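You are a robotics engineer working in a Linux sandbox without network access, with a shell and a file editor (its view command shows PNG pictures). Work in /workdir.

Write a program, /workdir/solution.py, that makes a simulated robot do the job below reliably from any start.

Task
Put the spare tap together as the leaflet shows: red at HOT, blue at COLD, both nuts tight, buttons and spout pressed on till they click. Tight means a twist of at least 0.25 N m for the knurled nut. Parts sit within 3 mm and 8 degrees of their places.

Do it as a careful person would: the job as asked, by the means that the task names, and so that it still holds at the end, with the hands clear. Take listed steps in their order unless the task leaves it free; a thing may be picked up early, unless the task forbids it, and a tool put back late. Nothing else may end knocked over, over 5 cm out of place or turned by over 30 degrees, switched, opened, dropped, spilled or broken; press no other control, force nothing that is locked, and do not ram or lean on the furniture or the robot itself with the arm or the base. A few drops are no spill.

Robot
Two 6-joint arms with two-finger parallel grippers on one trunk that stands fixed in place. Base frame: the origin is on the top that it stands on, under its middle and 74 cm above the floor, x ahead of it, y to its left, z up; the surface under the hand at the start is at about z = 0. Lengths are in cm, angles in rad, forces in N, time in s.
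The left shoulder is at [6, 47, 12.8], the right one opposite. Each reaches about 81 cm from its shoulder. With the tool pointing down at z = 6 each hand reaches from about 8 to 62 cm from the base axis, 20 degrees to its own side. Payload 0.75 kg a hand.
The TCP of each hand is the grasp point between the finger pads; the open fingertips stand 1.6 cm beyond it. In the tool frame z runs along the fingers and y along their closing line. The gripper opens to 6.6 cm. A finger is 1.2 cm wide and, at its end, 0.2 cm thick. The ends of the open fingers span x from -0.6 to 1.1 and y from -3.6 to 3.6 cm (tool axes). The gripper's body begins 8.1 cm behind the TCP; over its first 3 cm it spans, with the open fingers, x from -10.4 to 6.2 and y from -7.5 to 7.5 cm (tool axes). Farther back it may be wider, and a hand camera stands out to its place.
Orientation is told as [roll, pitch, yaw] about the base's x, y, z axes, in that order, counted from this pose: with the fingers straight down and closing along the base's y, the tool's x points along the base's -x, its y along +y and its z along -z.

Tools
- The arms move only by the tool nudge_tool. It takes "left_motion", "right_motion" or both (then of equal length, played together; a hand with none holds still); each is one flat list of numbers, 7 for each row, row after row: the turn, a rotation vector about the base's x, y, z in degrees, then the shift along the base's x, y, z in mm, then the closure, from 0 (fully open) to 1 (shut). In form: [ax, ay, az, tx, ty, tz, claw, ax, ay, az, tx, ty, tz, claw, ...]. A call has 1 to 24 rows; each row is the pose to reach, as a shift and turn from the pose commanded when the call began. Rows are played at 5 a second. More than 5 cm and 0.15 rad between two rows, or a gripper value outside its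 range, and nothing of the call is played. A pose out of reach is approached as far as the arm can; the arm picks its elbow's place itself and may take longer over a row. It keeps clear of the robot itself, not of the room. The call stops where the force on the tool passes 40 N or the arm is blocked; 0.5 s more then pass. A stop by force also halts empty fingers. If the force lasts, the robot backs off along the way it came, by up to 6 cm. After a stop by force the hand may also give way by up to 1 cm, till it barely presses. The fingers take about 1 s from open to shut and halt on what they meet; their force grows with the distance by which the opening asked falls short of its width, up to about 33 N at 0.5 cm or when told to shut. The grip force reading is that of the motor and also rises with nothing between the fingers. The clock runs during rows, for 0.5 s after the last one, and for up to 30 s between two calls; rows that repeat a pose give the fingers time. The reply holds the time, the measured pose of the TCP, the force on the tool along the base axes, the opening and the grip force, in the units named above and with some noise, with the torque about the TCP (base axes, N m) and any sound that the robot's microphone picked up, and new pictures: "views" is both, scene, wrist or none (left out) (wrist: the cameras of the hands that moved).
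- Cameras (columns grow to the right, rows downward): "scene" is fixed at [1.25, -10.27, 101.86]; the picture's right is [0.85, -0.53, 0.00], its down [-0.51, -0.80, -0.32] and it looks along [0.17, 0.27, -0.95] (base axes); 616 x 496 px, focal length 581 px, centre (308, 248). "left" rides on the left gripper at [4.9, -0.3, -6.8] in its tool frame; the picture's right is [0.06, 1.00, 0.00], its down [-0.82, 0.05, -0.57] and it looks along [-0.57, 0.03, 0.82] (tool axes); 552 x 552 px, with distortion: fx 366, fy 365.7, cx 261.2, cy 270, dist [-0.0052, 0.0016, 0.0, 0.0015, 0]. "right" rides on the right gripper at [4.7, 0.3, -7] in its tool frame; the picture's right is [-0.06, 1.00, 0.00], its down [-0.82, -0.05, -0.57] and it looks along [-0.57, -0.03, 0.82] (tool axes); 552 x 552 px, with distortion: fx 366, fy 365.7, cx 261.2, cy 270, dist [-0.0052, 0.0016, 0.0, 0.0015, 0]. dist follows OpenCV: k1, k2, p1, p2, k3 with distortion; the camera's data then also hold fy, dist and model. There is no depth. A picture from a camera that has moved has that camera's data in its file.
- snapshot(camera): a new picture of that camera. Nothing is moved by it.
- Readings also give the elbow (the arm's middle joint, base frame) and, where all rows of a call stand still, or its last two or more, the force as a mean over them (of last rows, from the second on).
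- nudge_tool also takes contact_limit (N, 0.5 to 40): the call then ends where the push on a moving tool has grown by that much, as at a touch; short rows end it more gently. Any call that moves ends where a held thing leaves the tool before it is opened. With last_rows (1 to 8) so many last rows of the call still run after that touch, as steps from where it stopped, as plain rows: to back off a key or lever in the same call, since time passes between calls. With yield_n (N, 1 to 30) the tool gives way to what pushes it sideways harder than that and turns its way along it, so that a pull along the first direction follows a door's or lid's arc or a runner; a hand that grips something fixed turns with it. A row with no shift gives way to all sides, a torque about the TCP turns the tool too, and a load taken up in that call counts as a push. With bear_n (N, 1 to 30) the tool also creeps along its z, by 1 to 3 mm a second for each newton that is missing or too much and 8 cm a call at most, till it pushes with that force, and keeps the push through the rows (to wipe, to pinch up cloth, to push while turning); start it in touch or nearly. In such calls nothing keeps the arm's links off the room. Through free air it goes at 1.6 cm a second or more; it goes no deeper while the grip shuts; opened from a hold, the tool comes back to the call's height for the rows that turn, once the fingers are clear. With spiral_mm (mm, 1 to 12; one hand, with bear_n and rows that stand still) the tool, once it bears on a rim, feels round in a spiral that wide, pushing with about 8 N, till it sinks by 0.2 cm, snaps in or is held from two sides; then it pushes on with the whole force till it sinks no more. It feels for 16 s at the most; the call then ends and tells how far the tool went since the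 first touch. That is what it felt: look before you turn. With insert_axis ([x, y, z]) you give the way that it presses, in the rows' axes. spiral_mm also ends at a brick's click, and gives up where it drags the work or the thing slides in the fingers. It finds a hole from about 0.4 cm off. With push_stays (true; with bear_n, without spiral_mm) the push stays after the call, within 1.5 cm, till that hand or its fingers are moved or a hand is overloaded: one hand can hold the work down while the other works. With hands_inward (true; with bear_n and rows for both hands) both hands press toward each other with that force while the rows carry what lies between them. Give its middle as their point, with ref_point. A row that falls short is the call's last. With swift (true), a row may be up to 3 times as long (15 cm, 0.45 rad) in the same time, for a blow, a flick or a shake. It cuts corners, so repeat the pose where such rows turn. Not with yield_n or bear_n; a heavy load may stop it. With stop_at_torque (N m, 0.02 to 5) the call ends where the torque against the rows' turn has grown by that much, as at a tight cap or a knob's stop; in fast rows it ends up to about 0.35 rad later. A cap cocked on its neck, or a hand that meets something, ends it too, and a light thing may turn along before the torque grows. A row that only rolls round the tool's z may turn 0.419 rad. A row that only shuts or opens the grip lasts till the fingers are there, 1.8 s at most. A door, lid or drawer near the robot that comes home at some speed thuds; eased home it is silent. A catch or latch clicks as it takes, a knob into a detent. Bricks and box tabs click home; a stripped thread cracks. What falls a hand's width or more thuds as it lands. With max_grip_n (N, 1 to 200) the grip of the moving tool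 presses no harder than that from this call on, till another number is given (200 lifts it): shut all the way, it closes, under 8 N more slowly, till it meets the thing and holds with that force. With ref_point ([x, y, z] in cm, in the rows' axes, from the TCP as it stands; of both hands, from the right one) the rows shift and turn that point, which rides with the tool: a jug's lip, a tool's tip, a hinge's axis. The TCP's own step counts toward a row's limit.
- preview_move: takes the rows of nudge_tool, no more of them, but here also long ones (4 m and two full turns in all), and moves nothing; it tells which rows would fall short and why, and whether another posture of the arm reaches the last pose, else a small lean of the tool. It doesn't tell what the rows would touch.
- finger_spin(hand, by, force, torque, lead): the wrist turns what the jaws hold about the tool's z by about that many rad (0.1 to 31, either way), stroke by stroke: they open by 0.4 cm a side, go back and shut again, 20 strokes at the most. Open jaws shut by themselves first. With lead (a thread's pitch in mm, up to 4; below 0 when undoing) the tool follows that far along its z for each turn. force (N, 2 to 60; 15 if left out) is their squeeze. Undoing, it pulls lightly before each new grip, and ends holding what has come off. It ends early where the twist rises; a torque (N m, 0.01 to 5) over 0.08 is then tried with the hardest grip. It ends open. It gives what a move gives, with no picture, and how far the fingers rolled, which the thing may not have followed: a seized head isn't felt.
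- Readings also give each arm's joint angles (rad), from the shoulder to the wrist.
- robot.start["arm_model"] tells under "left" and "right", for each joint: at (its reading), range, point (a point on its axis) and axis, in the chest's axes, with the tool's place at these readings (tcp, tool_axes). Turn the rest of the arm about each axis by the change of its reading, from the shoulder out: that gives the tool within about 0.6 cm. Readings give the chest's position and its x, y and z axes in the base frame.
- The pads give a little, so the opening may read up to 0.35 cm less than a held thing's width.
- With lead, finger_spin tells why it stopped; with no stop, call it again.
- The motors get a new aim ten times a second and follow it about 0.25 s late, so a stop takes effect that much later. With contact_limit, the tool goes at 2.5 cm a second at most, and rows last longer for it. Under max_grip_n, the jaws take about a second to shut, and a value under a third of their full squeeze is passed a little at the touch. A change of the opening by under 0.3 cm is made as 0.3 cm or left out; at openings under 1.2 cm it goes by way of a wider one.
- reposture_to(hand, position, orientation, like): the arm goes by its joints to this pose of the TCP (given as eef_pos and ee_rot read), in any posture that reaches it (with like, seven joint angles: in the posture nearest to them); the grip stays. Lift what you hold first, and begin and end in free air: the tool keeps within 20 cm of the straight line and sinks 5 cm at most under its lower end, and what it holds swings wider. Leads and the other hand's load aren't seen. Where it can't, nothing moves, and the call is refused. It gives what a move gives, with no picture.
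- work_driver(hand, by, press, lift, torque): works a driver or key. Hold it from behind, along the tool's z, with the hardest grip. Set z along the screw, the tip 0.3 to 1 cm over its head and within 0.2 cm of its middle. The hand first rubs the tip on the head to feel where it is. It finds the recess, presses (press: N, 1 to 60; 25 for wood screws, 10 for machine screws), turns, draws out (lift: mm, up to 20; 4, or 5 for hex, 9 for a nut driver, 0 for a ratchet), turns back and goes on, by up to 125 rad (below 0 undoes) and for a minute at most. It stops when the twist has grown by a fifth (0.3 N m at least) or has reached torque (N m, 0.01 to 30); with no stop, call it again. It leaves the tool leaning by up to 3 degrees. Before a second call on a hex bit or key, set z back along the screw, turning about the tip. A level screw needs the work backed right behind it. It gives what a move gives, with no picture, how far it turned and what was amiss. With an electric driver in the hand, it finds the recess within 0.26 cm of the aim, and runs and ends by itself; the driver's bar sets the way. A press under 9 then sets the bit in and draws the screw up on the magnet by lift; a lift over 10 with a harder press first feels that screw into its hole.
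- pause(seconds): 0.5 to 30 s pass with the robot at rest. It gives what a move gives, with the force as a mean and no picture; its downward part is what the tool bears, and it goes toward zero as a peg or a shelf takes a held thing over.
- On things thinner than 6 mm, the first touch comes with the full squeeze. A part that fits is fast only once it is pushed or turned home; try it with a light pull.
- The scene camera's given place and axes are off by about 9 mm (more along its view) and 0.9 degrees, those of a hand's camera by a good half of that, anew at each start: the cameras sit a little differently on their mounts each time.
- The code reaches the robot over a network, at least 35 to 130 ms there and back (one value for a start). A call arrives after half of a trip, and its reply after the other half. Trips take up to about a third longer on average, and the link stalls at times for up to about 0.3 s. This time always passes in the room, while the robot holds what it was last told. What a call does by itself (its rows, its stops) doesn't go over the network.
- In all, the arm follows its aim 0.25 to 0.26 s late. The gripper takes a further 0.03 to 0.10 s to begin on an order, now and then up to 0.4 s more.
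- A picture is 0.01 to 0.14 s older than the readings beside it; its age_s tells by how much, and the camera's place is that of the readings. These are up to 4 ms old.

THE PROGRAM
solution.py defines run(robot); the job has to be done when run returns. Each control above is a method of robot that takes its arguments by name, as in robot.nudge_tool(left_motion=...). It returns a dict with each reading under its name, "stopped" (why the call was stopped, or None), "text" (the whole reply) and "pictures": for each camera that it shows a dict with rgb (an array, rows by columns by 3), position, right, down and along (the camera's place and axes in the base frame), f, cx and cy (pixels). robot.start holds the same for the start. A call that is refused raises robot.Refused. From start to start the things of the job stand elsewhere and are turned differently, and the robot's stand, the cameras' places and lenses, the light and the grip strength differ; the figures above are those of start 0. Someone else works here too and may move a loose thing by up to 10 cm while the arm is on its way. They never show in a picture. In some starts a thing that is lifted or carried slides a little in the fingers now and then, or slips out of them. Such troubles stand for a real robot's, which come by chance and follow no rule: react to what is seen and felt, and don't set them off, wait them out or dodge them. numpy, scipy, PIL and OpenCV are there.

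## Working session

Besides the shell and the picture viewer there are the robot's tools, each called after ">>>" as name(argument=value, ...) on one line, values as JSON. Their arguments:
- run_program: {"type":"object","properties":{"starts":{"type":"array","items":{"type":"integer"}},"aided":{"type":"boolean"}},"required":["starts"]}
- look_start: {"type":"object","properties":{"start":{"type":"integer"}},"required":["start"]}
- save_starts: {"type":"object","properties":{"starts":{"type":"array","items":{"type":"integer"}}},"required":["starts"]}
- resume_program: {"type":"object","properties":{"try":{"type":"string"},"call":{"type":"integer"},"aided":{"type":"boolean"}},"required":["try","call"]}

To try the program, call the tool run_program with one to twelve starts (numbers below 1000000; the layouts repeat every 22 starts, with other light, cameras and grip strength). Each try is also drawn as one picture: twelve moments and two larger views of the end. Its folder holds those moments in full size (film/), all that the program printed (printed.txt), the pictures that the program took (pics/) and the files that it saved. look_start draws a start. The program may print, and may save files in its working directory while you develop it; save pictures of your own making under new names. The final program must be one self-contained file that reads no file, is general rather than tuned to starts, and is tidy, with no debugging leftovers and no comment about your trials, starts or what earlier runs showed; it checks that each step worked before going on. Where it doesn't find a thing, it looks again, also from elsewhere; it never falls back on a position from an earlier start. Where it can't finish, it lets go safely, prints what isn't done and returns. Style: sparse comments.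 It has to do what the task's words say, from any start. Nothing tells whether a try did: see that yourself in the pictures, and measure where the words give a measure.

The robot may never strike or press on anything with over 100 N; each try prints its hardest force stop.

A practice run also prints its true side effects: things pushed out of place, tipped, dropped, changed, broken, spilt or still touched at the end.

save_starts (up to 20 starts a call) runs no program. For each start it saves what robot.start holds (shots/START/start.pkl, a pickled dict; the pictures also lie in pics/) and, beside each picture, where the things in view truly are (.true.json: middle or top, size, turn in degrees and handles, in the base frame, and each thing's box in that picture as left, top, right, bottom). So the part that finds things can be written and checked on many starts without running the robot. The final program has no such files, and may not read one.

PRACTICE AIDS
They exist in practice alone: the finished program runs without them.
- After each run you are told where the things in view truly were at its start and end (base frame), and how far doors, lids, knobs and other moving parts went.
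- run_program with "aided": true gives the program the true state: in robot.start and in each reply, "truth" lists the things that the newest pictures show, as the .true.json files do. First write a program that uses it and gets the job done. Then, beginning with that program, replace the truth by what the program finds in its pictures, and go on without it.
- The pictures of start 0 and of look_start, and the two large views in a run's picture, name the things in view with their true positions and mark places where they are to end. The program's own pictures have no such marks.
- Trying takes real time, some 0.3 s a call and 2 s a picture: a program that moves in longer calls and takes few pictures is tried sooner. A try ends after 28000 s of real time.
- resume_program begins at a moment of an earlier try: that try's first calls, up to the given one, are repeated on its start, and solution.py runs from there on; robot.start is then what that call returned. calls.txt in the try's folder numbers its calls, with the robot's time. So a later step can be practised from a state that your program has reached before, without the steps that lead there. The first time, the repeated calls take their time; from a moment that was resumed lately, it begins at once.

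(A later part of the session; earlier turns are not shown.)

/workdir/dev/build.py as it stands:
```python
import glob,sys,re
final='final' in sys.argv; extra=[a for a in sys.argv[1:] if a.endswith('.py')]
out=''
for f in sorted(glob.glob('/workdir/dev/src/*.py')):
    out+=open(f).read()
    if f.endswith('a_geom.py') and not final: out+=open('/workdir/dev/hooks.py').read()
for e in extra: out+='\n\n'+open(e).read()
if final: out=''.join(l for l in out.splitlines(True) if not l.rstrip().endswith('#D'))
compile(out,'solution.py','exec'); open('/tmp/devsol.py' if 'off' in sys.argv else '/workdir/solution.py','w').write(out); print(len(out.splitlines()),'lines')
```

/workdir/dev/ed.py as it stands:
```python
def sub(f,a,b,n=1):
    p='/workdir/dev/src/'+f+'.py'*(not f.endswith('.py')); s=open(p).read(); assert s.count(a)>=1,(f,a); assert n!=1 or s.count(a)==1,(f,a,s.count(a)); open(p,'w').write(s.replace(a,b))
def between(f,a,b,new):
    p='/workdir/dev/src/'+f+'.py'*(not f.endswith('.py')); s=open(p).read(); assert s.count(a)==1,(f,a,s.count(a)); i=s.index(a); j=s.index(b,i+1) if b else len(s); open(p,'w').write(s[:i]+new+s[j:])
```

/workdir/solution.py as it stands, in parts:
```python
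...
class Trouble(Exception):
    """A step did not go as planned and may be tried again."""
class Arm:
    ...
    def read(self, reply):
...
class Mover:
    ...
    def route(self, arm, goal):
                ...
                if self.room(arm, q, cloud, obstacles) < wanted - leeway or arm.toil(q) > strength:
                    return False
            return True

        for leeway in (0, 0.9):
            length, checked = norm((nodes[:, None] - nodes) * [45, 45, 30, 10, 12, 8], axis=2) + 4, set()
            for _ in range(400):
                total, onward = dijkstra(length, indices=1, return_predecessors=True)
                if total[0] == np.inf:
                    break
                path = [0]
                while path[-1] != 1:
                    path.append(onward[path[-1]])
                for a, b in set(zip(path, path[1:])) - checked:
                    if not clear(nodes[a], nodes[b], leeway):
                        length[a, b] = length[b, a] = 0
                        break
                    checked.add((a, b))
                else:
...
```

>>> run_program(starts=[770047,770051,770057,770125,770200,770201,770202,770203])

```text
start 770047: the program ran to its end; ended at 2524 s after 1375 calls; force stops 0; side effects: none; picture: runs/048_start770047/film.png
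truly, at the start (base frame, cm): red cartridge middle [48.5, -7.0, 3.2], turned -67.0 degrees; valve cover middle [34.4, 22.0, 1.7], turned -40.0 degrees; square handle middle [53.0, 35.1, 1.1], turned 1.0 degrees; blue cartridge middle [9.8, 20.8, 3.2], turned -94.0 degrees; valve cover middle [49.1, 12.1, 1.7], turned 112.0 degrees; square handle middle [21.4, 31.8, 1.1], turned 36.0 degrees; spout flange middle [28.7, -3.5, 0.7], turned 156.0 degrees; knurled nut middle [17.8, 6.3, 0.8], turned -100.0 degrees; red button middle [16.8, 12.6, 0.6], turned -177.0 degrees; knurled nut middle [17.5, -15.8, 0.8], turned -99.0 degrees; blue button middle [35.7, 31.8, 0.6], turned 173.0 degrees; tap spout middle [23.8, -34.7, 2.1], turned 72.0 degrees; spout stand middle [28.5, -26.3, 1.7], turned -66.0 degrees; cartridge stand middle [26.5, 7.0, 0.7], turned -90.0 degrees; leaflet middle [65.5, 2.1, 13.3], turned -88.0 degrees
truly, at the end (base frame, cm): valve cover middle [40.0, -9.9, 5.7], turned 0.0 degrees; square handle middle [40.0, 10.0, 8.8], turned -90.0 degrees; valve cover middle [40.0, 10.0, 5.7], turned 0.0 degrees; square handle middle [40.0, -9.9, 8.8], turned 0.0 degrees; spout flange middle [40.1, 0.1, 4.7], turned -180.0 degrees; red button middle [40.0, 10.0, 10.6], turned -129.0 degrees; blue button middle [40.0, -9.9, 10.6], turned -121.0 degrees; tap spout middle [35.0, 0.0, 10.8], turned -90.0 degrees; spout stand middle [28.7, -26.1, 1.7], turned -72.0 degrees
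Trying again because chaos.
Trying again because chaos.
Trying again because the blue cartridge was not found.
Trying again because chaos.
Trying again because chaos.
Trying again because chaos.
Trying again because chaos.
Trying again because chaos.

start 770051: the program ran to its end; ended at 2055 s after 1148 calls; force stops 0; side effects: none; picture: runs/048_start770051/film.png
truly, at the start (base frame, cm): red cartridge middle [23.9, -0.1, 3.2], turned -134.0 degrees; valve cover middle [28.9, 33.5, 1.7], turned 13.0 degrees; square handle middle [16.4, 23.1, 1.1], turned -45.0 degrees; blue cartridge middle [38.3, -3.0, 3.2], turned 95.0 degrees; valve cover middle [27.8, 23.3, 1.7], turned 147.0 degrees; square handle middle [-1.0, 17.6, 1.1], turned -18.0 degrees; spout flange middle [12.5, -28.2, 0.7], turned 173.0 degrees; knurled nut middle [6.7, -8.0, 0.8], turned 68.0 degrees; red button middle [9.2, 6.8, 0.6], turned 95.0 degrees; knurled nut middle [12.7, -15.7, 0.8], turned -131.0 degrees; blue button middle [17.7, 16.4, 0.6], turned 32.0 degrees; tap spout middle [27.6, -35.9, 2.8], turned -78.0 degrees; spout stand middle [28.7, -29.0, 1.7], turned -76.0 degrees; cartridge stand middle [16.5, 7.0, 0.7], turned -90.0 degrees; leaflet middle [54.1, 1.1, 13.3], turned -85.0 degrees
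truly, at the end (base frame, cm): valve cover middle [30.0, -10.0, 5.7], turned 90.0 degrees; square handle middle [30.0, 9.9, 8.8], turned -90.0 degrees; valve cover middle [30.0, 10.0, 5.7], turned 90.0 degrees; square handle middle [30.0, -10.0, 8.8], turned 90.0 degrees; spout flange middle [30.0, 0.0, 4.7], turned 180.0 degrees; red button middle [30.0, 9.9, 10.6], turned 101.0 degrees; blue button middle [30.0, -10.0, 10.6], turned 2.0 degrees; tap spout middle [25.0, 0.0, 10.8], turned -90.0 degrees; spout stand middle [29.1, -29.3, 1.7], turned -76.0 degrees
Trying again because chaos.
Trying again because chaos.
Trying again because chaos.
Trying again because chaos.
Trying again because chaos.

start 770057: the program ran to its end; ended at 2421 s after 1335 calls; force stops 0; side effects: none; picture: runs/048_start770057/film.png
truly, at the start (base frame, cm): red cartridge middle [9.8, 19.4, 3.2], turned -111.0 degrees; valve cover middle [27.4, 7.3, 1.7], turned -4.0 degrees; square handle middle [31.6, 27.5, 1.1], turned -85.0 degrees; blue cartridge middle [26.0, -2.1, 3.2], turned 6.0 degrees; valve cover middle [44.5, 11.9, 1.7], turned -31.0 degrees; square handle middle [56.3, 38.0, 1.1], turned 111.0 degrees; spout flange middle [19.2, -18.2, 0.7], turned 52.0 degrees; knurled nut middle [11.5, 4.1, 0.8], turned -152.0 degrees; red button middle [18.4, 19.8, 0.6], turned 88.0 degrees; knurled nut middle [23.2, -10.8, 0.8], turned -178.0 degrees; blue button middle [16.2, 31.5, 0.6], turned -104.0 degrees; tap spout middle [40.4, -31.8, 2.1], turned -159.0 degrees; spout stand middle [37.8, -21.7, 1.7], turned -91.0 degrees; cartridge stand middle [21.5, 12.0, 0.7], turned -90.0 degrees; leaflet middle [60.6, 10.0, 13.3], turned -92.0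 degrees
truly, at the end (base frame, cm): valve cover middle [35.1, -5.0, 5.7], turned -90.0 degrees; square handle middle [35.1, 15.0, 8.8], turned -180.0 degrees; valve cover middle [35.1, 14.9, 5.7], turned -90.0 degrees; square handle middle [35.1, -5.0, 8.8], turned 0.0 degrees; spout flange middle [35.0, 5.0, 4.7], turned -90.0 degrees; red button middle [35.0, 15.0, 10.6], turned 92.0 degrees; blue button middle [35.0, -5.0, 10.6], turned 86.0 degrees; tap spout middle [30.0, 5.0, 10.8], turned -90.0 degrees; spout stand middle [37.8, -21.7, 1.7], turned -91.0 degrees
Trying again because chaos.
Trying again because chaos.
Trying again because chaos.
Trying again because chaos.
Trying again because chaos.
Trying again because the arm stopped in row 10 (left hand): the held thing left the tool.
Trying again because the spout is not where it was.
Trying again because the arm stopped in row 3 (left hand): the held thing left the tool.
Trying again because there is no room to take the cartridge stand.
Trying again because there is no room to take the cartridge stand.
Trying again because chaos.

start 770125: the program ran to its end; ended at 1964 s after 1071 calls; force stops 0; side effects: none; picture: runs/048_start770125/film.png
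truly, at the start (base frame, cm): red cartridge middle [34.9, 25.5, 3.2], turned -131.0 degrees; valve cover middle [51.2, 36.4, 1.7], turned 119.0 degrees; square handle middle [23.8, 23.3, 1.1], turned 29.0 degrees; blue cartridge middle [49.4, -4.2, 3.2], turned -157.0 degrees; valve cover middle [48.2, 11.2, 1.7], turned -123.0 degrees; square handle middle [25.8, 42.5, 1.1], turned -151.0 degrees; spout flange middle [32.1, -6.4, 0.7], turned 178.0 degrees; knurled nut middle [21.9, 1.4, 0.8], turned 90.0 degrees; red button middle [19.8, 15.8, 0.6], turned 57.0 degrees; knurled nut middle [22.1, -15.0, 0.8], turned 58.0 degrees; blue button middle [30.8, 31.0, 0.6], turned -51.0 degrees; tap spout middle [47.1, -23.2, 6.5], turned -119.0 degrees; cartridge stand middle [26.5, 12.0, 0.7], turned -90.0 degrees; spout stand middle [49.7, -24.8, 1.7], turned -119.0 degrees; leaflet middle [64.6, 5.4, 13.3], turned -91.0 degrees
truly, at the end (base frame, cm): valve cover middle [40.1, -5.0, 5.7], turned 90.0 degrees; square handle middle [40.1, 15.0, 8.8], turned 0.0 degrees; valve cover middle [40.0, 15.0, 5.7], turned 180.0 degrees; square handle middle [40.0, -5.0, 8.8], turned -90.0 degrees; spout flange middle [40.1, 5.0, 4.7], turned -180.0 degrees; red button middle [40.0, 15.0, 10.6], turned 81.0 degrees; blue button middle [40.0, -5.0, 10.6], turned -56.0 degrees; tap spout middle [35.0, 5.0, 10.8], turned -90.0 degrees; spout stand middle [49.7, -24.7, 1.7], turned -119.0 degrees
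Trying again because chaos.
Trying again because chaos.
Trying again because the nut is not where it was.
Trying again because chaos.

start 770200: the program ran to its end; ended at 1319 s after 822 calls; force stops 0; side effects: none; picture: runs/048_start770200/film.png
truly, at the start (base frame, cm): red cartridge middle [25.4, -24.2, 3.2], turned -1.0 degrees; valve cover middle [11.8, 5.3, 1.7], turned 149.0 degrees; square handle middle [14.8, -11.3, 1.1], turned -115.0 degrees; blue cartridge middle [17.4, -2.1, 3.2], turned -158.0 degrees; valve cover middle [49.8, 24.1, 1.7], turned -41.0 degrees; square handle middle [32.3, 13.8, 1.1], turned 90.0 degrees; spout flange middle [14.7, -27.1, 0.7], turned -102.0 degrees; knurled nut middle [34.0, -10.3, 0.8], turned -174.0 degrees; red button middle [28.6, 6.8, 0.6], turned 118.0 degrees; knurled nut middle [25.5, -15.3, 0.8], turned -85.0 degrees; blue button middle [27.4, 23.8, 0.6], turned 107.0 degrees; tap spout middle [30.7, -45.8, 2.6], turned -102.0 degrees; spout stand middle [35.5, -37.4, 1.7], turned -87.0 degrees; leaflet middle [58.6, -17.2, 13.3], turned -84.0 degrees
truly, at the end (base frame, cm): valve cover middle [40.0, 0.0, 5.7], turned 0.0 degrees; square handle middle [40.0, -20.0, 8.8], turned -180.0 degrees; valve cover middle [40.1, -20.0, 5.7], turned 0.0 degrees; square handle middle [40.0, 0.1, 8.8], turned -90.0 degrees; spout flange middle [40.1, -10.1, 4.7], turned 180.0 degrees; red button middle [40.0, 0.0, 10.6], turned -27.0 degrees; blue button middle [40.0, -20.0, 10.6], turned -102.0 degrees; tap spout middle [35.0, -10.0, 10.8], turned -90.0 degrees; spout stand middle [35.5, -37.4, 1.7], turned -87.0 degrees
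Trying again because the cover is not where it was.
Trying again because chaos.
Trying again because chaos.

start 770201: the program ran to its end; ended at 1820 s after 1116 calls; force stops 0; side effects: none; picture: runs/048_start770201/film.png
truly, at the start (base frame, cm): red cartridge middle [48.5, -7.0, 3.2], turned -67.0 degrees; valve cover middle [34.4, 22.0, 1.7], turned -40.0 degrees; square handle middle [53.0, 35.1, 1.1], turned 1.0 degrees; blue cartridge middle [9.9, 20.8, 3.2], turned -94.0 degrees; valve cover middle [49.1, 12.1, 1.7], turned 112.0 degrees; square handle middle [21.5, 31.8, 1.1], turned 36.0 degrees; spout flange middle [28.7, -3.5, 0.7], turned 156.0 degrees; knurled nut middle [17.9, 6.3, 0.8], turned -100.0 degrees; red button middle [16.8, 12.5, 0.6], turned -177.0 degrees; knurled nut middle [17.5, -15.8, 0.8], turned -99.0 degrees; blue button middle [35.7, 31.8, 0.6], turned 173.0 degrees; tap spout middle [23.8, -34.7, 2.1], turned 72.0 degrees; spout stand middle [28.5, -26.4, 1.7], turned -66.0 degrees; cartridge stand middle [26.5, 7.0, 0.7], turned -90.0 degrees; leaflet middle [65.5, 2.1, 13.3], turned -88.0 degrees
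truly, at the end (base frame, cm): valve cover middle [40.0, -10.1, 5.7], turned -90.0 degrees; square handle middle [40.0, 10.0, 8.8], turned -90.0 degrees; valve cover middle [40.1, 10.0, 5.7], turned 0.0 degrees; square handle middle [40.0, -9.9, 8.8], turned -1.0 degrees; spout flange middle [39.9, 0.0, 4.7], turned 180.0 degrees; red button middle [40.0, 10.0, 10.6], turned -155.0 degrees; blue button middle [40.0, -10.0, 10.6], turned 80.0 degrees; tap spout middle [35.0, 0.0, 10.8], turned -90.0 degrees; spout stand middle [28.5, -26.3, 1.7], turned -66.0 degrees
Trying again because the red cartridge was not gripped.
Trying again because chaos.
Trying again because chaos.
Trying again because chaos.
Trying again because chaos.
Trying again because chaos.
Trying again because chaos.
Trying again because chaos.

start 770202: the program ran to its end; ended at 1355 s after 808 calls; force stops 0; side effects: none; picture: runs/048_start770202/film.png
truly, at the start (base frame, cm): red cartridge middle [27.6, 3.3, 3.2], turned -70.0 degrees; valve cover middle [42.4, -3.1, 1.7], turned -90.0 degrees; square handle middle [29.7, 29.6, 1.1], turned 101.0 degrees; blue cartridge middle [19.6, -7.1, 3.2], turned -122.0 degrees; valve cover middle [42.3, 21.4, 1.7], turned -168.0 degrees; square handle middle [8.2, 24.4, 1.1], turned 29.0 degrees; spout flange middle [11.7, -17.9, 0.7], turned 169.0 degrees; knurled nut middle [11.3, -3.3, 0.8], turned 15.0 degrees; red button middle [16.1, 21.2, 0.6], turned -54.0 degrees; knurled nut middle [20.5, -13.3, 0.8], turned -173.0 degrees; blue button middle [21.6, 17.3, 0.6], turned 47.0 degrees; tap spout middle [29.1, -29.0, 2.1], turned 59.0 degrees; spout stand middle [37.7, -27.0, 1.7], turned -90.0 degrees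; cartridge stand middle [21.5, 7.0, 0.7], turned -90.0 degrees; leaflet middle [60.0, -0.5, 13.3], turned -94.0 degrees
truly, at the end (base frame, cm): valve cover middle [35.0, -9.9, 5.7], turned 180.0 degrees; square handle middle [34.9, 10.0, 8.8], turned 90.0 degrees; valve cover middle [35.0, 9.9, 5.7], turned 180.0 degrees; square handle middle [35.0, -10.0, 8.8], turned 180.0 degrees; spout flange middle [35.0, 0.0, 4.7], turned 180.0 degrees; red button middle [35.0, 10.0, 10.6], turned 120.0 degrees; blue button middle [35.0, -10.0, 10.6], turned -42.0 degrees; tap spout middle [30.0, 0.0, 10.8], turned -90.0 degrees; spout stand middle [37.7, -27.0, 1.7], turned -90.0 degrees
Trying again because the nut is not where it was.
Trying again because chaos.

start 770203: the program ran to its end; ended at 1547 s after 886 calls; force stops 0; side effects: none; picture: runs/048_start770203/film.png
truly, at the start (base frame, cm): red cartridge middle [42.6, 10.1, 3.2], turned 49.0 degrees; valve cover middle [27.6, 30.6, 1.7], turned 95.0 degrees; square handle middle [21.8, 43.4, 1.1], turned 2.0 degrees; blue cartridge middle [28.8, 5.9, 3.2], turned 22.0 degrees; valve cover middle [38.6, 25.1, 1.7], turned 145.0 degrees; square handle middle [41.9, 38.7, 1.1], turned 75.0 degrees; spout flange middle [21.4, -19.8, 0.7], turned -130.0 degrees; knurled nut middle [12.3, 13.7, 0.8], turned -142.0 degrees; red button middle [18.8, 21.8, 0.6], turned 6.0 degrees; knurled nut middle [21.8, -8.8, 0.8], turned 133.0 degrees; blue button middle [13.9, 21.0, 0.6], turned 102.0 degrees; tap spout middle [27.8, -34.7, 2.1], turned 91.0 degrees; cartridge stand middle [21.5, 12.0, 0.7], turned -90.0 degrees; spout stand middle [37.8, -22.0, 1.7], turned -90.0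 degrees; leaflet middle [60.4, 6.1, 13.3], turned -87.0 degrees
truly, at the end (base frame, cm): valve cover middle [35.1, -5.0, 5.7], turned 180.0 degrees; square handle middle [35.1, -5.0, 8.8], turned 90.0 degrees; valve cover middle [35.0, 14.9, 5.7], turned 90.0 degrees; square handle middle [35.0, 15.0, 8.8], turned 0.0 degrees; spout flange middle [35.0, 5.0, 4.7], turned 90.0 degrees; red button middle [35.0, 15.0, 10.6], turned 3.0 degrees; blue button middle [35.0, -4.9, 10.6], turned -43.0 degrees; tap spout middle [30.0, 5.0, 10.8], turned -89.0 degrees; spout stand middle [37.8, -22.0, 1.7], turned -90.0 degrees
Trying again because chaos.
Trying again because the nut is not where it was.
Trying again because chaos.
```

```bash
cd /workdir; grep -v "^~" runs/048_start770057/log.txt | grep "DROP\|TROUBLE\|stand\|CHECKPOINT" | cut -c1-170 | tail -45
```

```text
 735 CHECKPOINT 7
 748 DROP handle chaos [48.56 30.25  8.32]
 751 TROUBLE chaos 
 865 CHECKPOINT 8
 898 CHECKPOINT 9
 912 DROP blue button chaos [20.44 23.45  7.62]
 915 TROUBLE chaos 
 986 CHECKPOINT 10
 1032 CHECKPOINT 11
 1087 DROP spout chaos [17.24 -8.02 11.83]
 1090 TROUBLE chaos 
 1153 TROUBLE the arm stopped in row 10 (left hand): the held thing left the tool 
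 1157   no fit cartridge stand vis 1.00 bare 0.25 q 0.04 n 3 d 30
 1157 remove cartridge stand [21.07 12.12  0.67]
 1157 new cartridge stand [19.62  7.86  0.7 ] yaw 94 tilt 0 q 0.97 trust 0.72
 1166 TROUBLE the spout is not where it was 
 1230 remove spout stand [ 37.17 -21.73   1.65]
 1233 new spout stand [ 37.15 -21.72   1.65] yaw 88 tilt 0 q 0.99 trust 0.90
 1233 stand spout stand off 0.3 cm 0 deg
 1233 remove cartridge stand [19.63  7.85  0.69]
 1237 new cartridge stand [19.62  7.88  0.7 ] yaw 94 tilt 0 q 0.98 trust 0.88
 1237 stand cartridge stand off 4.6 cm 5 deg
 1254 pick cartridge stand left [-1.03  1.36  0.62 -0.56 -2.32 -0.06] [-1.8  2.6  0.1]
 1257 TROUBLE the arm stopped in row 3 (left hand): the held thing left the tool 
 1257 remove cartridge stand [19.77  7.67  5.29]
 1263 new cartridge stand [19.84  7.75  0.7 ] yaw 104 tilt 0 q 0.97 trust 0.87
 1263 stand cartridge stand off 4.7 cm 14 deg
 1268 TROUBLE there is no room to take the cartridge stand 
 1269 remove cartridge stand [19.86  7.73  0.69]
 1273 new cartridge stand [19.84  7.73  0.7 ] yaw 104 tilt 0 q 0.98 trust 0.88
 1273 stand cartridge stand off 4.7 cm 14 deg
 1278 TROUBLE there is no room to take the cartridge stand 
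 1279 remove cartridge stand [19.85  7.73  0.69]
 1283 new cartridge stand [19.84  7.74  0.7 ] yaw 104 tilt 0 q 0.97 trust 0.87
 1283 stand cartridge stand off 4.7 cm 14 deg
 1294 pick cartridge stand left [-0.14  0.21 -0.3  -0.03 -0.45  0.23] [-2.1  4.9 -0.6]
 1300 DROP cartridge stand chaos [22.33  6.94  7.01]
 1303 TROUBLE chaos 
 1303 remove cartridge stand [22.22  6.77 10.59]
 1308 new cartridge stand [23.15  7.56  0.7 ] yaw 97 tilt 0 q 0.97 trust 0.86
 1308 stand cartridge stand off 5.1 cm 7 deg
 1316 pick cartridge stand left [-0.12 -0.06 -0.73 -0.25  0.13  0.04] [0.  0.6 2. ]
 1331 remove cartridge stand [21.18 12.26  0.69]
 1334 new cartridge stand [21.18 12.2   0.69] yaw 90 tilt 0 q 0.98 trust 0.90
 1334 stand cartridge stand off 0.1 cm 0 deg
```

View /workdir/runs/048_start770057/film.png

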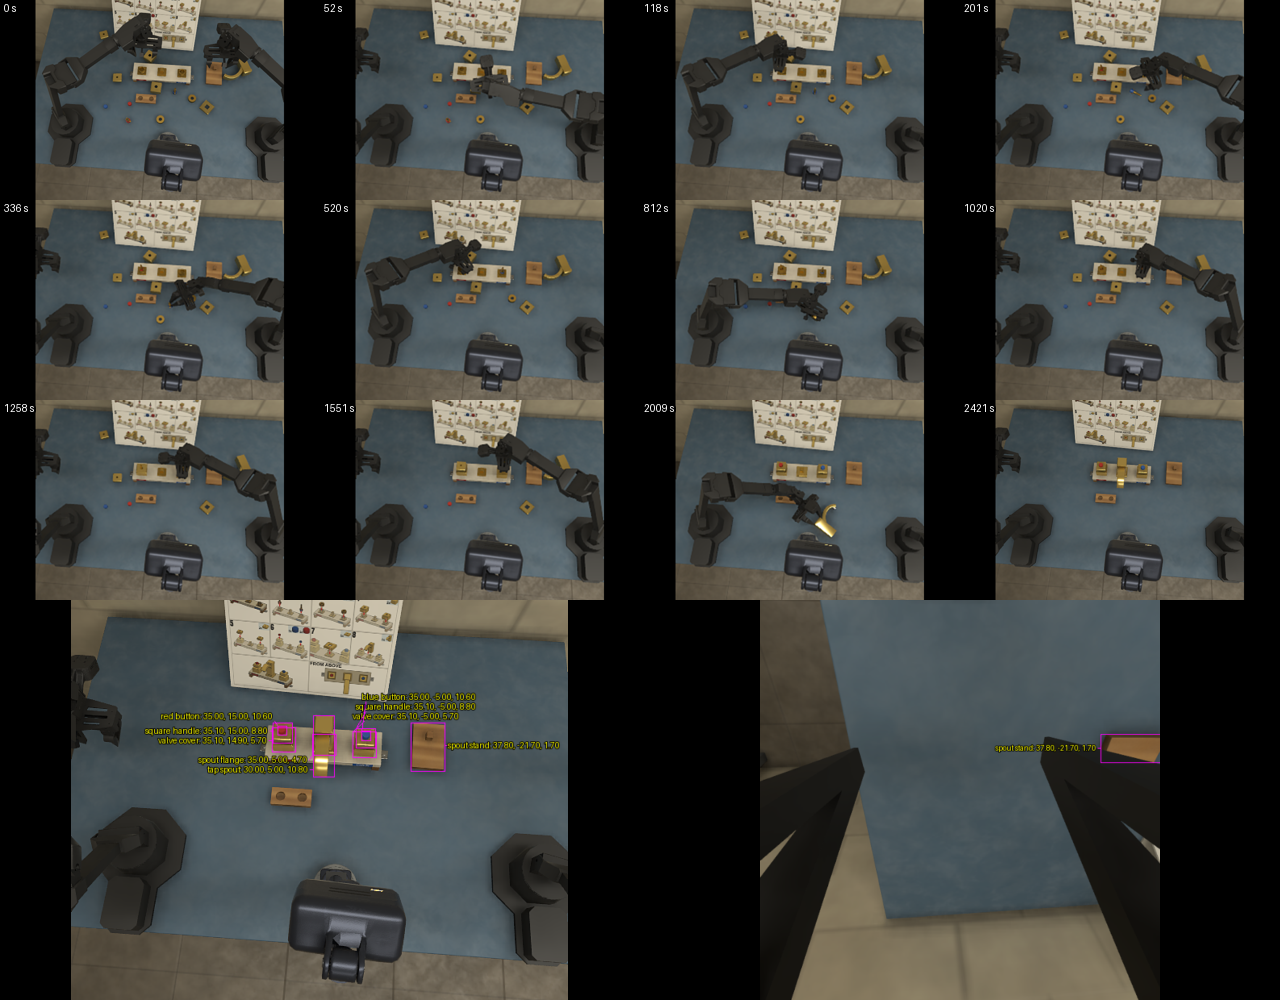

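```bash
cd /workdir; python - <<'E'
exec(open('/workdir/dev/ed.py').read())
sub('i_job','''== np.inf:
            raise Trouble("there is no room to take the "''','''== np.inf:
            self.shunned.append((arm, T))
            raise Trouble("there is no room to take the "''')
E
python dev/build.py final; cp solution.py dev/final_049.py; cp -r dev/src dev/src_049; awk 'length>130' solution.py; grep -n "note(\|open(\|#D\|truth\|chaos" solution.py; python -m pyflakes solution.py 2>/dev/null | head; sed -n 1,40p solution.py
```

```text
2389 lines
"""Assemble the spare tap. Lengths are in cm; poses are 4x4 matrices."""
import copy
import itertools
from contextlib import suppress
from functools import cached_property

import cv2
import numpy as np
from scipy.linalg import block_diag
from scipy.sparse.csgraph import dijkstra
from scipy.spatial import ConvexHull
from scipy.spatial.transform import Rotation

norm = np.linalg.norm
rad = np.radians
EX, EY, EZ = np.eye(3)


# ---------------------------------------------------------------- geometry

def unit(v):
    return v / (norm(v, axis=-1, keepdims=True) + 1e-12)


def rot(v):
    x, y, z = v
    a = np.sqrt(x * x + y * y + z * z) + 1e-12
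    k = np.array([[0, -z, y], [z, 0, -x], [-y, x, 0]]) / a
    return np.eye(3) + np.sin(a) * k + (1 - np.cos(a)) * k @ k


def rotvec(R):
    return Rotation.from_matrix(R[:3, :3]).as_rotvec()


def pose(p=(0, 0, 0), R=None):
    T = np.eye(4)
    T[:3, 3] = p
    if R is not None:
        T[:3, :3] = R
```

>>> run_program(starts=[880000,880001,880002,880003,880004,880005,880006,880007,880008,880009,880010])

```text
start 880000: the program ran to its end; ended at 1309 s after 786 calls; force stops 0; side effects: none; picture: runs/049_start880000/film.png
truly, at the start (base frame, cm): red cartridge middle [14.1, 32.8, 3.2], turned 42.0 degrees; valve cover middle [43.0, 20.9, 1.7], turned -93.0 degrees; square handle middle [16.1, 22.0, 1.1], turned 5.0 degrees; blue cartridge middle [42.9, 29.1, 3.2], turned -32.0 degrees; valve cover middle [51.2, 46.7, 1.7], turned -111.0 degrees; square handle middle [34.9, 36.5, 1.1], turned 139.0 degrees; spout flange middle [16.3, -5.7, 0.7], turned 72.0 degrees; knurled nut middle [13.0, 2.6, 0.8], turned 42.0 degrees; red button middle [37.5, 26.3, 0.6], turned 93.0 degrees; knurled nut middle [26.0, -9.1, 0.8], turned 59.0 degrees; blue button middle [22.5, 32.9, 0.6], turned 128.0 degrees; tap spout middle [38.2, -7.7, 4.3], turned 172.0 degrees; spout stand middle [37.7, -22.0, 1.7], turned -90.0 degrees; cartridge stand middle [21.5, 12.0, 0.7], turned -90.0 degrees; leaflet middle [59.6, 13.2, 13.3], turned -93.0 degrees
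truly, at the end (base frame, cm): valve cover middle [35.0, 15.1, 5.7], turned 180.0 degrees; square handle middle [34.9, 15.1, 8.8], turned 90.0 degrees; valve cover middle [35.0, -5.0, 5.7], turned 90.0 degrees; square handle middle [35.1, -5.1, 8.8], turned -90.0 degrees; spout flange middle [34.9, 4.9, 4.7], turned 90.0 degrees; red button middle [35.0, 15.0, 10.6], turned 124.0 degrees; blue button middle [35.0, -5.0, 10.6], turned -114.0 degrees; tap spout middle [30.0, 5.0, 10.8], turned -90.0 degrees; spout stand middle [37.7, -22.0, 1.7], turned -90.0 degrees
Trying again because the arm stopped in row 7 (right hand): the held thing left the tool.
Trying again because the spout slipped out.
Trying again because the arm stopped in row 14 (right hand): the held thing left the tool.
Trying again because the arm stopped in row 8 (left hand): the held thing left the tool.
Trying again because the flange slipped out.

start 880001: the program ran to its end; ended at 1222 s after 802 calls; force stops 0; side effects: none; picture: runs/049_start880001/film.png
truly, at the start (base frame, cm): red cartridge middle [49.4, 12.2, 3.2], turned 125.0 degrees; valve cover middle [15.5, 31.5, 1.7], turned -107.0 degrees; square handle middle [53.1, 34.6, 1.1], turned 20.0 degrees; blue cartridge middle [48.5, -3.5, 3.2], turned 124.0 degrees; valve cover middle [16.2, 4.0, 1.7], turned 23.0 degrees; square handle middle [44.3, 36.1, 1.1], turned -97.0 degrees; spout flange middle [10.6, -19.1, 0.7], turned -123.0 degrees; knurled nut middle [28.2, -3.7, 0.8], turned -101.0 degrees; red button middle [26.3, 23.4, 0.6], turned -173.0 degrees; knurled nut middle [27.3, -15.0, 0.8], turned -103.0 degrees; blue button middle [20.5, 15.8, 0.6], turned -53.0 degrees; tap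 spout middle [51.1, -27.2, 3.0], turned -135.0 degrees; cartridge stand middle [26.5, 7.0, 0.7], turned -90.0 degrees; spout stand middle [42.9, -32.6, 1.7], turned -70.0 degrees; leaflet middle [65.6, 5.6, 13.3], turned -88.0 degrees
truly, at the end (base frame, cm): valve cover middle [39.9, 10.0, 5.7], turned 180.0 degrees; square handle middle [40.0, -10.0, 8.8], turned 0.0 degrees; valve cover middle [40.0, -10.0, 5.7], turned 90.0 degrees; square handle middle [40.0, 10.0, 8.8], turned -180.0 degrees; spout flange middle [40.1, 0.1, 4.7], turned 90.0 degrees; red button middle [40.0, 9.9, 10.6], turned -170.0 degrees; blue button middle [40.0, -9.9, 10.6], turned 3.0 degrees; tap spout middle [35.0, 0.0, 10.8], turned -90.0 degrees; spout stand middle [42.9, -32.6, 1.7], turned -70.0 degrees
Trying again because the cover is not where it was.

start 880002: the program ran to its end; ended at 1087 s after 701 calls; force stops 0; side effects: none; picture: runs/049_start880002/film.png
truly, at the start (base frame, cm): red cartridge middle [25.4, -24.2, 3.2], turned -1.0 degrees; valve cover middle [11.8, 5.3, 1.7], turned 149.0 degrees; square handle middle [14.8, -11.3, 1.1], turned -115.0 degrees; blue cartridge middle [17.4, -2.1, 3.2], turned -158.0 degrees; valve cover middle [49.8, 24.1, 1.7], turned -41.0 degrees; square handle middle [32.3, 13.8, 1.1], turned 90.0 degrees; spout flange middle [14.7, -27.1, 0.7], turned -102.0 degrees; knurled nut middle [34.0, -10.3, 0.8], turned -174.0 degrees; red button middle [28.6, 6.8, 0.6], turned 118.0 degrees; knurled nut middle [25.5, -15.3, 0.8], turned -85.0 degrees; blue button middle [27.4, 23.8, 0.6], turned 107.0 degrees; tap spout middle [30.7, -45.8, 2.6], turned -102.0 degrees; spout stand middle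 [35.5, -37.4, 1.7], turned -87.0 degrees; leaflet middle [58.6, -17.2, 13.3], turned -84.0 degrees
truly, at the end (base frame, cm): valve cover middle [40.0, -19.9, 5.7], turned 90.0 degrees; square handle middle [40.0, -20.0, 8.8], turned -180.0 degrees; valve cover middle [40.0, -0.1, 5.7], turned -90.0 degrees; square handle middle [40.0, 0.0, 8.8], turned -90.0 degrees; spout flange middle [40.0, -10.0, 4.7], turned -180.0 degrees; red button middle [40.0, 0.0, 10.6], turned 116.0 degrees; blue button middle [40.0, -19.9, 10.6], turned 132.0 degrees; tap spout middle [35.0, -10.0, 10.8], turned -90.0 degrees; spout stand middle [35.5, -37.4, 1.7], turned -87.0 degrees

start 880003: the program ran to its end; ended at 1338 s after 860 calls; force stops 0; side effects: none; picture: runs/049_start880003/film.png
truly, at the start (base frame, cm): red cartridge middle [48.5, -7.0, 3.2], turned -67.0 degrees; valve cover middle [34.4, 22.0, 1.7], turned -40.0 degrees; square handle middle [53.0, 35.1, 1.1], turned 1.0 degrees; blue cartridge middle [9.9, 20.8, 3.2], turned -94.0 degrees; valve cover middle [49.1, 12.1, 1.7], turned 112.0 degrees; square handle middle [21.5, 31.8, 1.1], turned 36.0 degrees; spout flange middle [28.7, -3.5, 0.7], turned 156.0 degrees; knurled nut middle [17.9, 6.3, 0.8], turned -100.0 degrees; red button middle [16.8, 12.5, 0.6], turned -177.0 degrees; knurled nut middle [17.5, -15.8, 0.8], turned -99.0 degrees; blue button middle [35.7, 31.8, 0.6], turned 173.0 degrees; tap spout middle [23.8, -34.7, 2.1], turned 72.0 degrees; cartridge stand middle [26.5, 7.0, 0.7], turned -90.0 degrees; spout stand middle [28.5, -26.4, 1.7], turned -66.0 degrees; leaflet middle [65.5, 2.1, 13.3], turned -88.0 degrees
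truly, at the end (base frame, cm): valve cover middle [40.1, -9.9, 5.7], turned 0.0 degrees; square handle middle [40.0, 10.0, 8.8], turned -90.0 degrees; valve cover middle [40.1, 10.0, 5.7], turned 0.0 degrees; square handle middle [40.0, -10.0, 8.8], turned 90.0 degrees; spout flange middle [40.0, 0.0, 4.7], turned 180.0 degrees; red button middle [40.0, 10.0, 10.6], turned -157.0 degrees; blue button middle [40.0, -10.0, 10.6], turned 176.0 degrees; tap spout middle [35.0, 0.0, 10.8], turned -90.0 degrees; spout stand middle [28.5, -26.4, 1.7], turned -66.0 degrees

start 880004: the program ran to its end; ended at 1236 s after 773 calls; force stops 0; side effects: none; picture: runs/049_start880004/film.png
truly, at the start (base frame, cm): red cartridge middle [27.6, 3.3, 3.2], turned -70.0 degrees; valve cover middle [42.4, -3.1, 1.7], turned -90.0 degrees; square handle middle [29.7, 29.6, 1.1], turned 101.0 degrees; blue cartridge middle [19.6, -7.1, 3.2], turned -122.0 degrees; valve cover middle [42.3, 21.4, 1.7], turned -168.0 degrees; square handle middle [8.2, 24.4, 1.1], turned 29.0 degrees; spout flange middle [11.7, -17.9, 0.7], turned 169.0 degrees; knurled nut middle [11.3, -3.3, 0.8], turned 15.0 degrees; red button middle [16.1, 21.2, 0.6], turned -54.0 degrees; knurled nut middle [20.5, -13.3, 0.8], turned -173.0 degrees; blue button middle [21.6, 17.3, 0.6], turned 47.0 degrees; tap spout middle [29.1, -29.0, 2.1], turned 59.0 degrees; cartridge stand middle [21.5, 7.0, 0.7], turned -90.0 degrees; spout stand middle [37.7, -27.0, 1.7], turned -90.0 degrees; leaflet middle [60.0, -0.5, 13.3], turned -94.0 degrees
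truly, at the end (base frame, cm): valve cover middle [35.0, -10.1, 5.7], turned -180.0 degrees; square handle middle [35.0, 10.0, 8.8], turned 90.0 degrees; valve cover middle [35.0, 10.0, 5.7], turned 180.0 degrees; square handle middle [35.0, -10.0, 8.8], turned 180.0 degrees; spout flange middle [35.1, 0.0, 4.7], turned 180.0 degrees; red button middle [35.0, 10.0, 10.6], turned -32.0 degrees; blue button middle [35.0, -10.0, 10.6], turned -43.0 degrees; tap spout middle [30.0, 0.0, 10.8], turned -90.0 degrees; spout stand middle [37.7, -27.0, 1.7], turned -90.0 degrees
Trying again because the arm stopped in row 18 (right hand): the held thing left the tool.
Trying again because the arm stopped in row 4 (right hand): the held thing left the tool.

start 880005: the program ran to its end; ended at 1071 s after 686 calls; force stops 0; side effects: none; picture: runs/049_start880005/film.png
truly, at the start (base frame, cm): red cartridge middle [42.6, 10.0, 3.2], turned 49.0 degrees; valve cover middle [27.7, 30.5, 1.7], turned 95.0 degrees; square handle middle [21.8, 43.4, 1.1], turned 2.0 degrees; blue cartridge middle [28.8, 5.9, 3.2], turned 22.0 degrees; valve cover middle [38.6, 25.1, 1.7], turned 145.0 degrees; square handle middle [41.9, 38.6, 1.1], turned 75.0 degrees; spout flange middle [21.4, -19.8, 0.7], turned -130.0 degrees; knurled nut middle [12.3, 13.7, 0.8], turned -142.0 degrees; red button middle [18.8, 21.8, 0.6], turned 6.0 degrees; knurled nut middle [21.8, -8.8, 0.8], turned 133.0 degrees; blue button middle [13.9, 21.0, 0.6], turned 102.0 degrees; tap spout middle [27.8, -34.7, 2.1], turned 91.0 degrees; cartridge stand middle [21.5, 12.0, 0.7], turned -90.0 degrees; spout stand middle [37.7, -22.0, 1.7], turned -90.0 degrees; leaflet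 middle [60.4, 6.0, 13.3], turned -87.0 degrees
truly, at the end (base frame, cm): valve cover middle [35.0, -5.1, 5.7], turned 180.0 degrees; square handle middle [35.1, -5.1, 8.8], turned 90.0 degrees; valve cover middle [35.0, 14.9, 5.7], turned 90.0 degrees; square handle middle [35.0, 15.0, 8.8], turned 0.0 degrees; spout flange middle [35.0, 5.1, 4.7], turned 90.0 degrees; red button middle [35.0, 15.0, 10.6], turned 3.0 degrees; blue button middle [35.0, -5.0, 10.6], turned 38.0 degrees; tap spout middle [30.0, 5.0, 10.8], turned -90.0 degrees; spout stand middle [37.7, -22.0, 1.7], turned -90.0 degrees

start 880006: the program ran to its end; ended at 1037 s after 676 calls; force stops 0; side effects: none; picture: runs/049_start880006/film.png
truly, at the start (base frame, cm): red cartridge middle [23.1, -11.5, 3.2], turned -98.0 degrees; valve cover middle [34.7, 31.4, 1.7], turned 1.0 degrees; square handle middle [20.9, 27.9, 1.1], turned -109.0 degrees; blue cartridge middle [41.3, 16.2, 3.2], turned -97.0 degrees; valve cover middle [31.5, 41.4, 1.7], turned 63.0 degrees; square handle middle [47.3, 38.6, 1.1], turned 0.0 degrees; spout flange middle [10.3, -17.7, 0.7], turned 72.0 degrees; knurled nut middle [11.5, 5.5, 0.8], turned -146.0 degrees; red button middle [5.3, 19.5, 0.6], turned -131.0 degrees; knurled nut middle [23.2, 7.2, 0.8], turned 129.0 degrees; blue button middle [9.8, 25.4, 0.6], turned -102.0 degrees; tap spout middle [25.6, -21.8, 2.1], turned 83.0 degrees; spout stand middle [32.7, -17.0, 1.7], turned -90.0 degrees; leaflet middle [55.3, 10.4, 13.3], turned -93.0 degrees; cartridge stand middle [16.5, 17.0, 0.7], turned -90.0 degrees
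truly, at the end (base frame, cm): valve cover middle [30.1, 19.9, 5.7], turned -90.0 degrees; square handle middle [30.0, 20.0, 8.8], turned -90.0 degrees; valve cover middle [30.0, -0.1, 5.7], turned 0.0 degrees; square handle middle [30.0, 0.0, 8.8], turned -90.0 degrees; spout flange middle [30.0, 9.9, 4.7], turned 0.0 degrees; red button middle [30.0, 20.0, 10.6], turned -86.0 degrees; blue button middle [30.0, 0.0, 10.6], turned -113.0 degrees; tap spout middle [25.0, 10.0, 10.8], turned -90.0 degrees; cartridge stand middle [16.5, 17.0, 0.7], turned -90.0 degrees; spout stand middle [32.7, -17.0, 1.7], turned -90.0 degrees

start 880007: the program ran to its end; ended at 1117 s after 712 calls; force stops 0; side effects: none; picture: runs/049_start880007/film.png
truly, at the start (base frame, cm): red cartridge middle [23.9, -0.1, 3.2], turned -134.0 degrees; valve cover middle [28.9, 33.5, 1.7], turned 13.0 degrees; square handle middle [16.3, 23.1, 1.1], turned -45.0 degrees; blue cartridge middle [38.3, -3.0, 3.2], turned 95.0 degrees; valve cover middle [27.8, 23.3, 1.7], turned 147.0 degrees; square handle middle [-1.0, 17.6, 1.1], turned -18.0 degrees; spout flange middle [12.5, -28.2, 0.7], turned 173.0 degrees; knurled nut middle [6.7, -8.0, 0.8], turned 68.0 degrees; red button middle [9.2, 6.8, 0.6], turned 95.0 degrees; knurled nut middle [12.7, -15.7, 0.8], turned -131.0 degrees; blue button middle [17.7, 16.4, 0.6], turned 32.0 degrees; tap spout middle [27.6, -35.9, 2.8], turned -78.0 degrees; cartridge stand middle [16.5, 7.0, 0.7], turned -90.0 degrees; leaflet middle [54.1, 1.1, 13.3], turned -85.0 degrees; spout stand middle [28.7, -29.0, 1.7], turned -76.0 degrees
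truly, at the end (base frame, cm): valve cover middle [30.1, -10.0, 5.7], turned 180.0 degrees; square handle middle [30.1, 10.0, 8.8], turned -90.0 degrees; valve cover middle [30.0, 10.0, 5.7], turned 90.0 degrees; square handle middle [30.0, -10.0, 8.8], turned 90.0 degrees; spout flange middle [30.0, 0.1, 4.7], turned -180.0 degrees; red button middle [30.0, 10.0, 10.6], turned 36.0 degrees; blue button middle [30.0, -9.9, 10.6], turned 4.0 degrees; tap spout middle [25.0, 0.0, 10.8], turned -90.0 degrees; spout stand middle [28.7, -29.0, 1.7], turned -76.0 degrees
Trying again because the cover is not where it was.

start 880008: the program ran to its end; ended at 1260 s after 822 calls; force stops 0; side effects: none; picture: runs/049_start880008/film.png
truly, at the start (base frame, cm): red cartridge middle [45.1, 10.6, 3.2], turned -73.0 degrees; valve cover middle [13.4, -4.2, 1.7], turned -146.0 degrees; square handle middle [12.2, 17.6, 1.1], turned -137.0 degrees; blue cartridge middle [41.2, -0.4, 3.2], turned 17.0 degrees; valve cover middle [36.7, 22.4, 1.7], turned 89.0 degrees; square handle middle [29.6, 24.2, 1.1], turned -171.0 degrees; spout flange middle [21.6, -16.0, 0.7], turned -11.0 degrees; knurled nut middle [15.2, -27.1, 0.8], turned 35.0 degrees; red button middle [18.6, 7.8, 0.6], turned -139.0 degrees; knurled nut middle [24.1, -28.6, 0.8], turned -147.0 degrees; blue button middle [28.7, 9.3, 0.6], turned 143.0 degrees; tap spout middle [38.7, -41.0, 3.1], turned -168.0 degrees; cartridge stand middle [21.5, -3.0, 0.7], turned -90.0 degrees; spout stand middle [46.0, -42.5, 1.7], turned -103.0 degrees; leaflet middle [58.5, -3.4, 13.3], turned -91.0 degrees
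truly, at the end (base frame, cm): red cartridge middle [35.0, 0.0, 7.6], turned 90.0 degrees; valve cover middle [35.1, 0.0, 5.7], turned 90.0 degrees; square handle middle [35.1, -20.0, 8.8], turned -90.0 degrees; valve cover middle [35.0, -20.0, 5.7], turned 90.0 degrees; square handle middle [35.0, 0.0, 8.8], turned 0.0 degrees; spout flange middle [34.9, -10.0, 4.7], turned 0.0 degrees; red button middle [35.0, 0.0, 10.6], turned 73.0 degrees; blue button middle [35.1, -20.0, 10.6], turned 87.0 degrees; tap spout middle [30.0, -10.0, 10.8], turned -90.0 degrees; spout stand middle [46.0, -42.5, 1.7], turned -103.0 degrees
Trying again because the arm stopped in row 1 (right hand): the held thing left the tool.
Trying again because the cover slipped out.

start 880009: the program ran to its end; ended at 1255 s after 790 calls; force stops 0; side effects: none; picture: runs/049_start880009/film.png
truly, at the start (base frame, cm): red cartridge middle [29.7, -12.3, 3.2], turned 94.0 degrees; valve cover middle [28.4, 27.4, 1.7], turned -113.0 degrees; square handle middle [20.2, 32.5, 1.1], turned 73.0 degrees; blue cartridge middle [51.7, 6.8, 3.2], turned -104.0 degrees; valve cover middle [48.5, 49.4, 1.7], turned 22.0 degrees; square handle middle [33.8, 44.7, 1.1], turned 10.0 degrees; spout flange middle [26.5, -23.4, 0.7], turned -17.0 degrees; knurled nut middle [11.4, 11.2, 0.8], turned -60.0 degrees; red button middle [32.9, 18.8, 0.6], turned -94.0 degrees; knurled nut middle [17.6, -4.4, 0.8], turned 52.0 degrees; blue button middle [20.0, 26.9, 0.6], turned -112.0 degrees; tap spout middle [45.0, -12.3, 2.6], turned 20.0 degrees; spout stand middle [42.7, -17.0, 1.7], turned -90.0 degrees; cartridge stand middle [26.5, 17.0, 0.7], turned -90.0 degrees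; leaflet middle [65.4, 21.2, 13.3], turned -91.0 degrees
truly, at the end (base frame, cm): valve cover middle [39.9, 20.0, 5.7], turned 0.0 degrees; square handle middle [40.0, 20.0, 8.8], turned 90.0 degrees; valve cover middle [40.0, -0.1, 5.7], turned 90.0 degrees; square handle middle [40.0, 0.0, 8.8], turned 90.0 degrees; spout flange middle [40.0, 9.9, 4.7], turned 90.0 degrees; red button middle [40.0, 20.0, 10.6], turned -127.0 degrees; blue button middle [40.0, 0.0, 10.6], turned 92.0 degrees; tap spout middle [35.0, 10.0, 10.8], turned -90.0 degrees; cartridge stand middle [26.5, 17.0, 0.7], turned -90.0 degrees
Trying again because the arm stopped in row 10 (right hand): the arm was blocked.

start 880010: the program ran to its end; ended at 1259 s after 794 calls; force stops 0; side effects: none; picture: runs/049_start880010/film.png
truly, at the start (base frame, cm): red cartridge middle [42.1, 1.2, 3.2], turned 91.0 degrees; valve cover middle [26.4, 35.2, 1.7], turned -92.0 degrees; square handle middle [36.1, 12.8, 1.1], turned 78.0 degrees; blue cartridge middle [19.4, 21.5, 3.2], turned -143.0 degrees; valve cover middle [42.3, 25.3, 1.7], turned 11.0 degrees; square handle middle [0.0, 9.8, 1.1], turned -40.0 degrees; spout flange middle [38.7, -24.8, 0.7], turned -78.0 degrees; knurled nut middle [19.5, -12.3, 0.8], turned 78.0 degrees; red button middle [23.0, 15.6, 0.6], turned -41.0 degrees; knurled nut middle [19.4, -19.1, 0.8], turned 129.0 degrees; blue button middle [27.9, 16.8, 0.6], turned 70.0 degrees; tap spout middle [28.2, -42.2, 2.1], turned 102.0 degrees; leaflet middle [55.7, -0.8, 13.3], turned -90.0 degrees; spout stand middle [28.8, -33.8, 1.7], turned -95.0 degrees; cartridge stand middle [16.5, 2.0, 0.7], turned -90.0 degrees
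truly, at the end (base frame, cm): valve cover middle [30.0, -15.0, 5.7], turned 0.0 degrees; square handle middle [30.0, 5.0, 8.8], turned -90.0 degrees; valve cover middle [30.0, 4.9, 5.7], turned -90.0 degrees; square handle middle [30.0, -15.0, 8.8], turned 0.0 degrees; spout flange middle [30.0, -5.0, 4.7], turned 90.0 degrees; red button middle [30.0, 5.0, 10.6], turned -13.0 degrees; blue button middle [30.0, -15.0, 10.6], turned -168.0 degrees; tap spout middle [25.0, -5.0, 10.8], turned -90.0 degrees; spout stand middle [28.8, -33.8, 1.7], turned -95.0 degrees
```

```bash
cd /workdir; cmp solution.py dev/final_049.py && echo same; ls runs/049_start880009; grep -n -i -B6 -A6 "blocked" runs/049_start880009/calls.txt | cut -c1-220
```

```text
same
calls.txt
film
film.png
pics
printed.txt
solution.py
```

```bash
cd /workdir; head -c 900 runs/049_start880009/calls.txt; echo; cat runs/049_start880009/printed.txt; grep -n "reposture" runs/049_start880009/calls.txt | cut -c1-250; ls runs/049_start880009/pics | wc -l; ls runs/049_start880009/film
```

```text
1 0.8 s reposture_to
2 3.6 s nudge_tool
3 4.4 s reposture_to
4 6.4 s nudge_tool
5 7.2 s nudge_tool
6 9.6 s nudge_tool
7 10.4 s nudge_tool
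8 12.6 s nudge_tool
9 13.4 s nudge_tool
10 17.1 s nudge_tool
11 17.8 s nudge_tool
12 22.6 s nudge_tool
13 23.3 s nudge_tool
14 28.0 s nudge_tool
15 28.8 s nudge_tool
16 32.6 s nudge_tool
17 37.2 s nudge_tool
18 38.1 s nudge_tool
19 40.2 s nudge_tool
20 41.0 s nudge_tool
21 46.5 s nudge_tool
22 47.3 s nudge_tool
23 51.8 s nudge_tool
24 52.6 s nudge_tool
25 58.5 s nudge_tool
26 59.2 s nudge_tool
27 60.0 s nudge_tool
28 65.2 s nudge_tool
29 66.0 s nudge_tool
30 69.4 s nudge_tool
31 70.1 s nudge_tool
32 73.4 s nudge_tool
33 74.2 s nudge_tool
34 76.1 s nudge_tool
35 77.6 s nudge_tool
36 78.4 s nudge_tool
37 83.3 s nudge_tool
38 84.1 s nudge_tool
39 86.0 s nudge_tool
40 86.8 s nudge_tool
41 88.2 s nudge_tool
42 89.1 s nudge_tool
43 90.1 s nudge_tool
44 91.1 
Trying again because the arm stopped in row 10 (right hand): the arm was blocked.
1:1 0.8 s reposture_to
3:3 4.4 s reposture_to
348:348 574.4 s reposture_to
675:675 1054.5 s reposture_to
230
00_0s.png
01_37s.png
02_95s.png
03_135s.png
04_193s.png
05_299s.png
06_416s.png
07_638s.png
08_747s.png
09_872s.png
10_1089s.png
11_1255s.png
```

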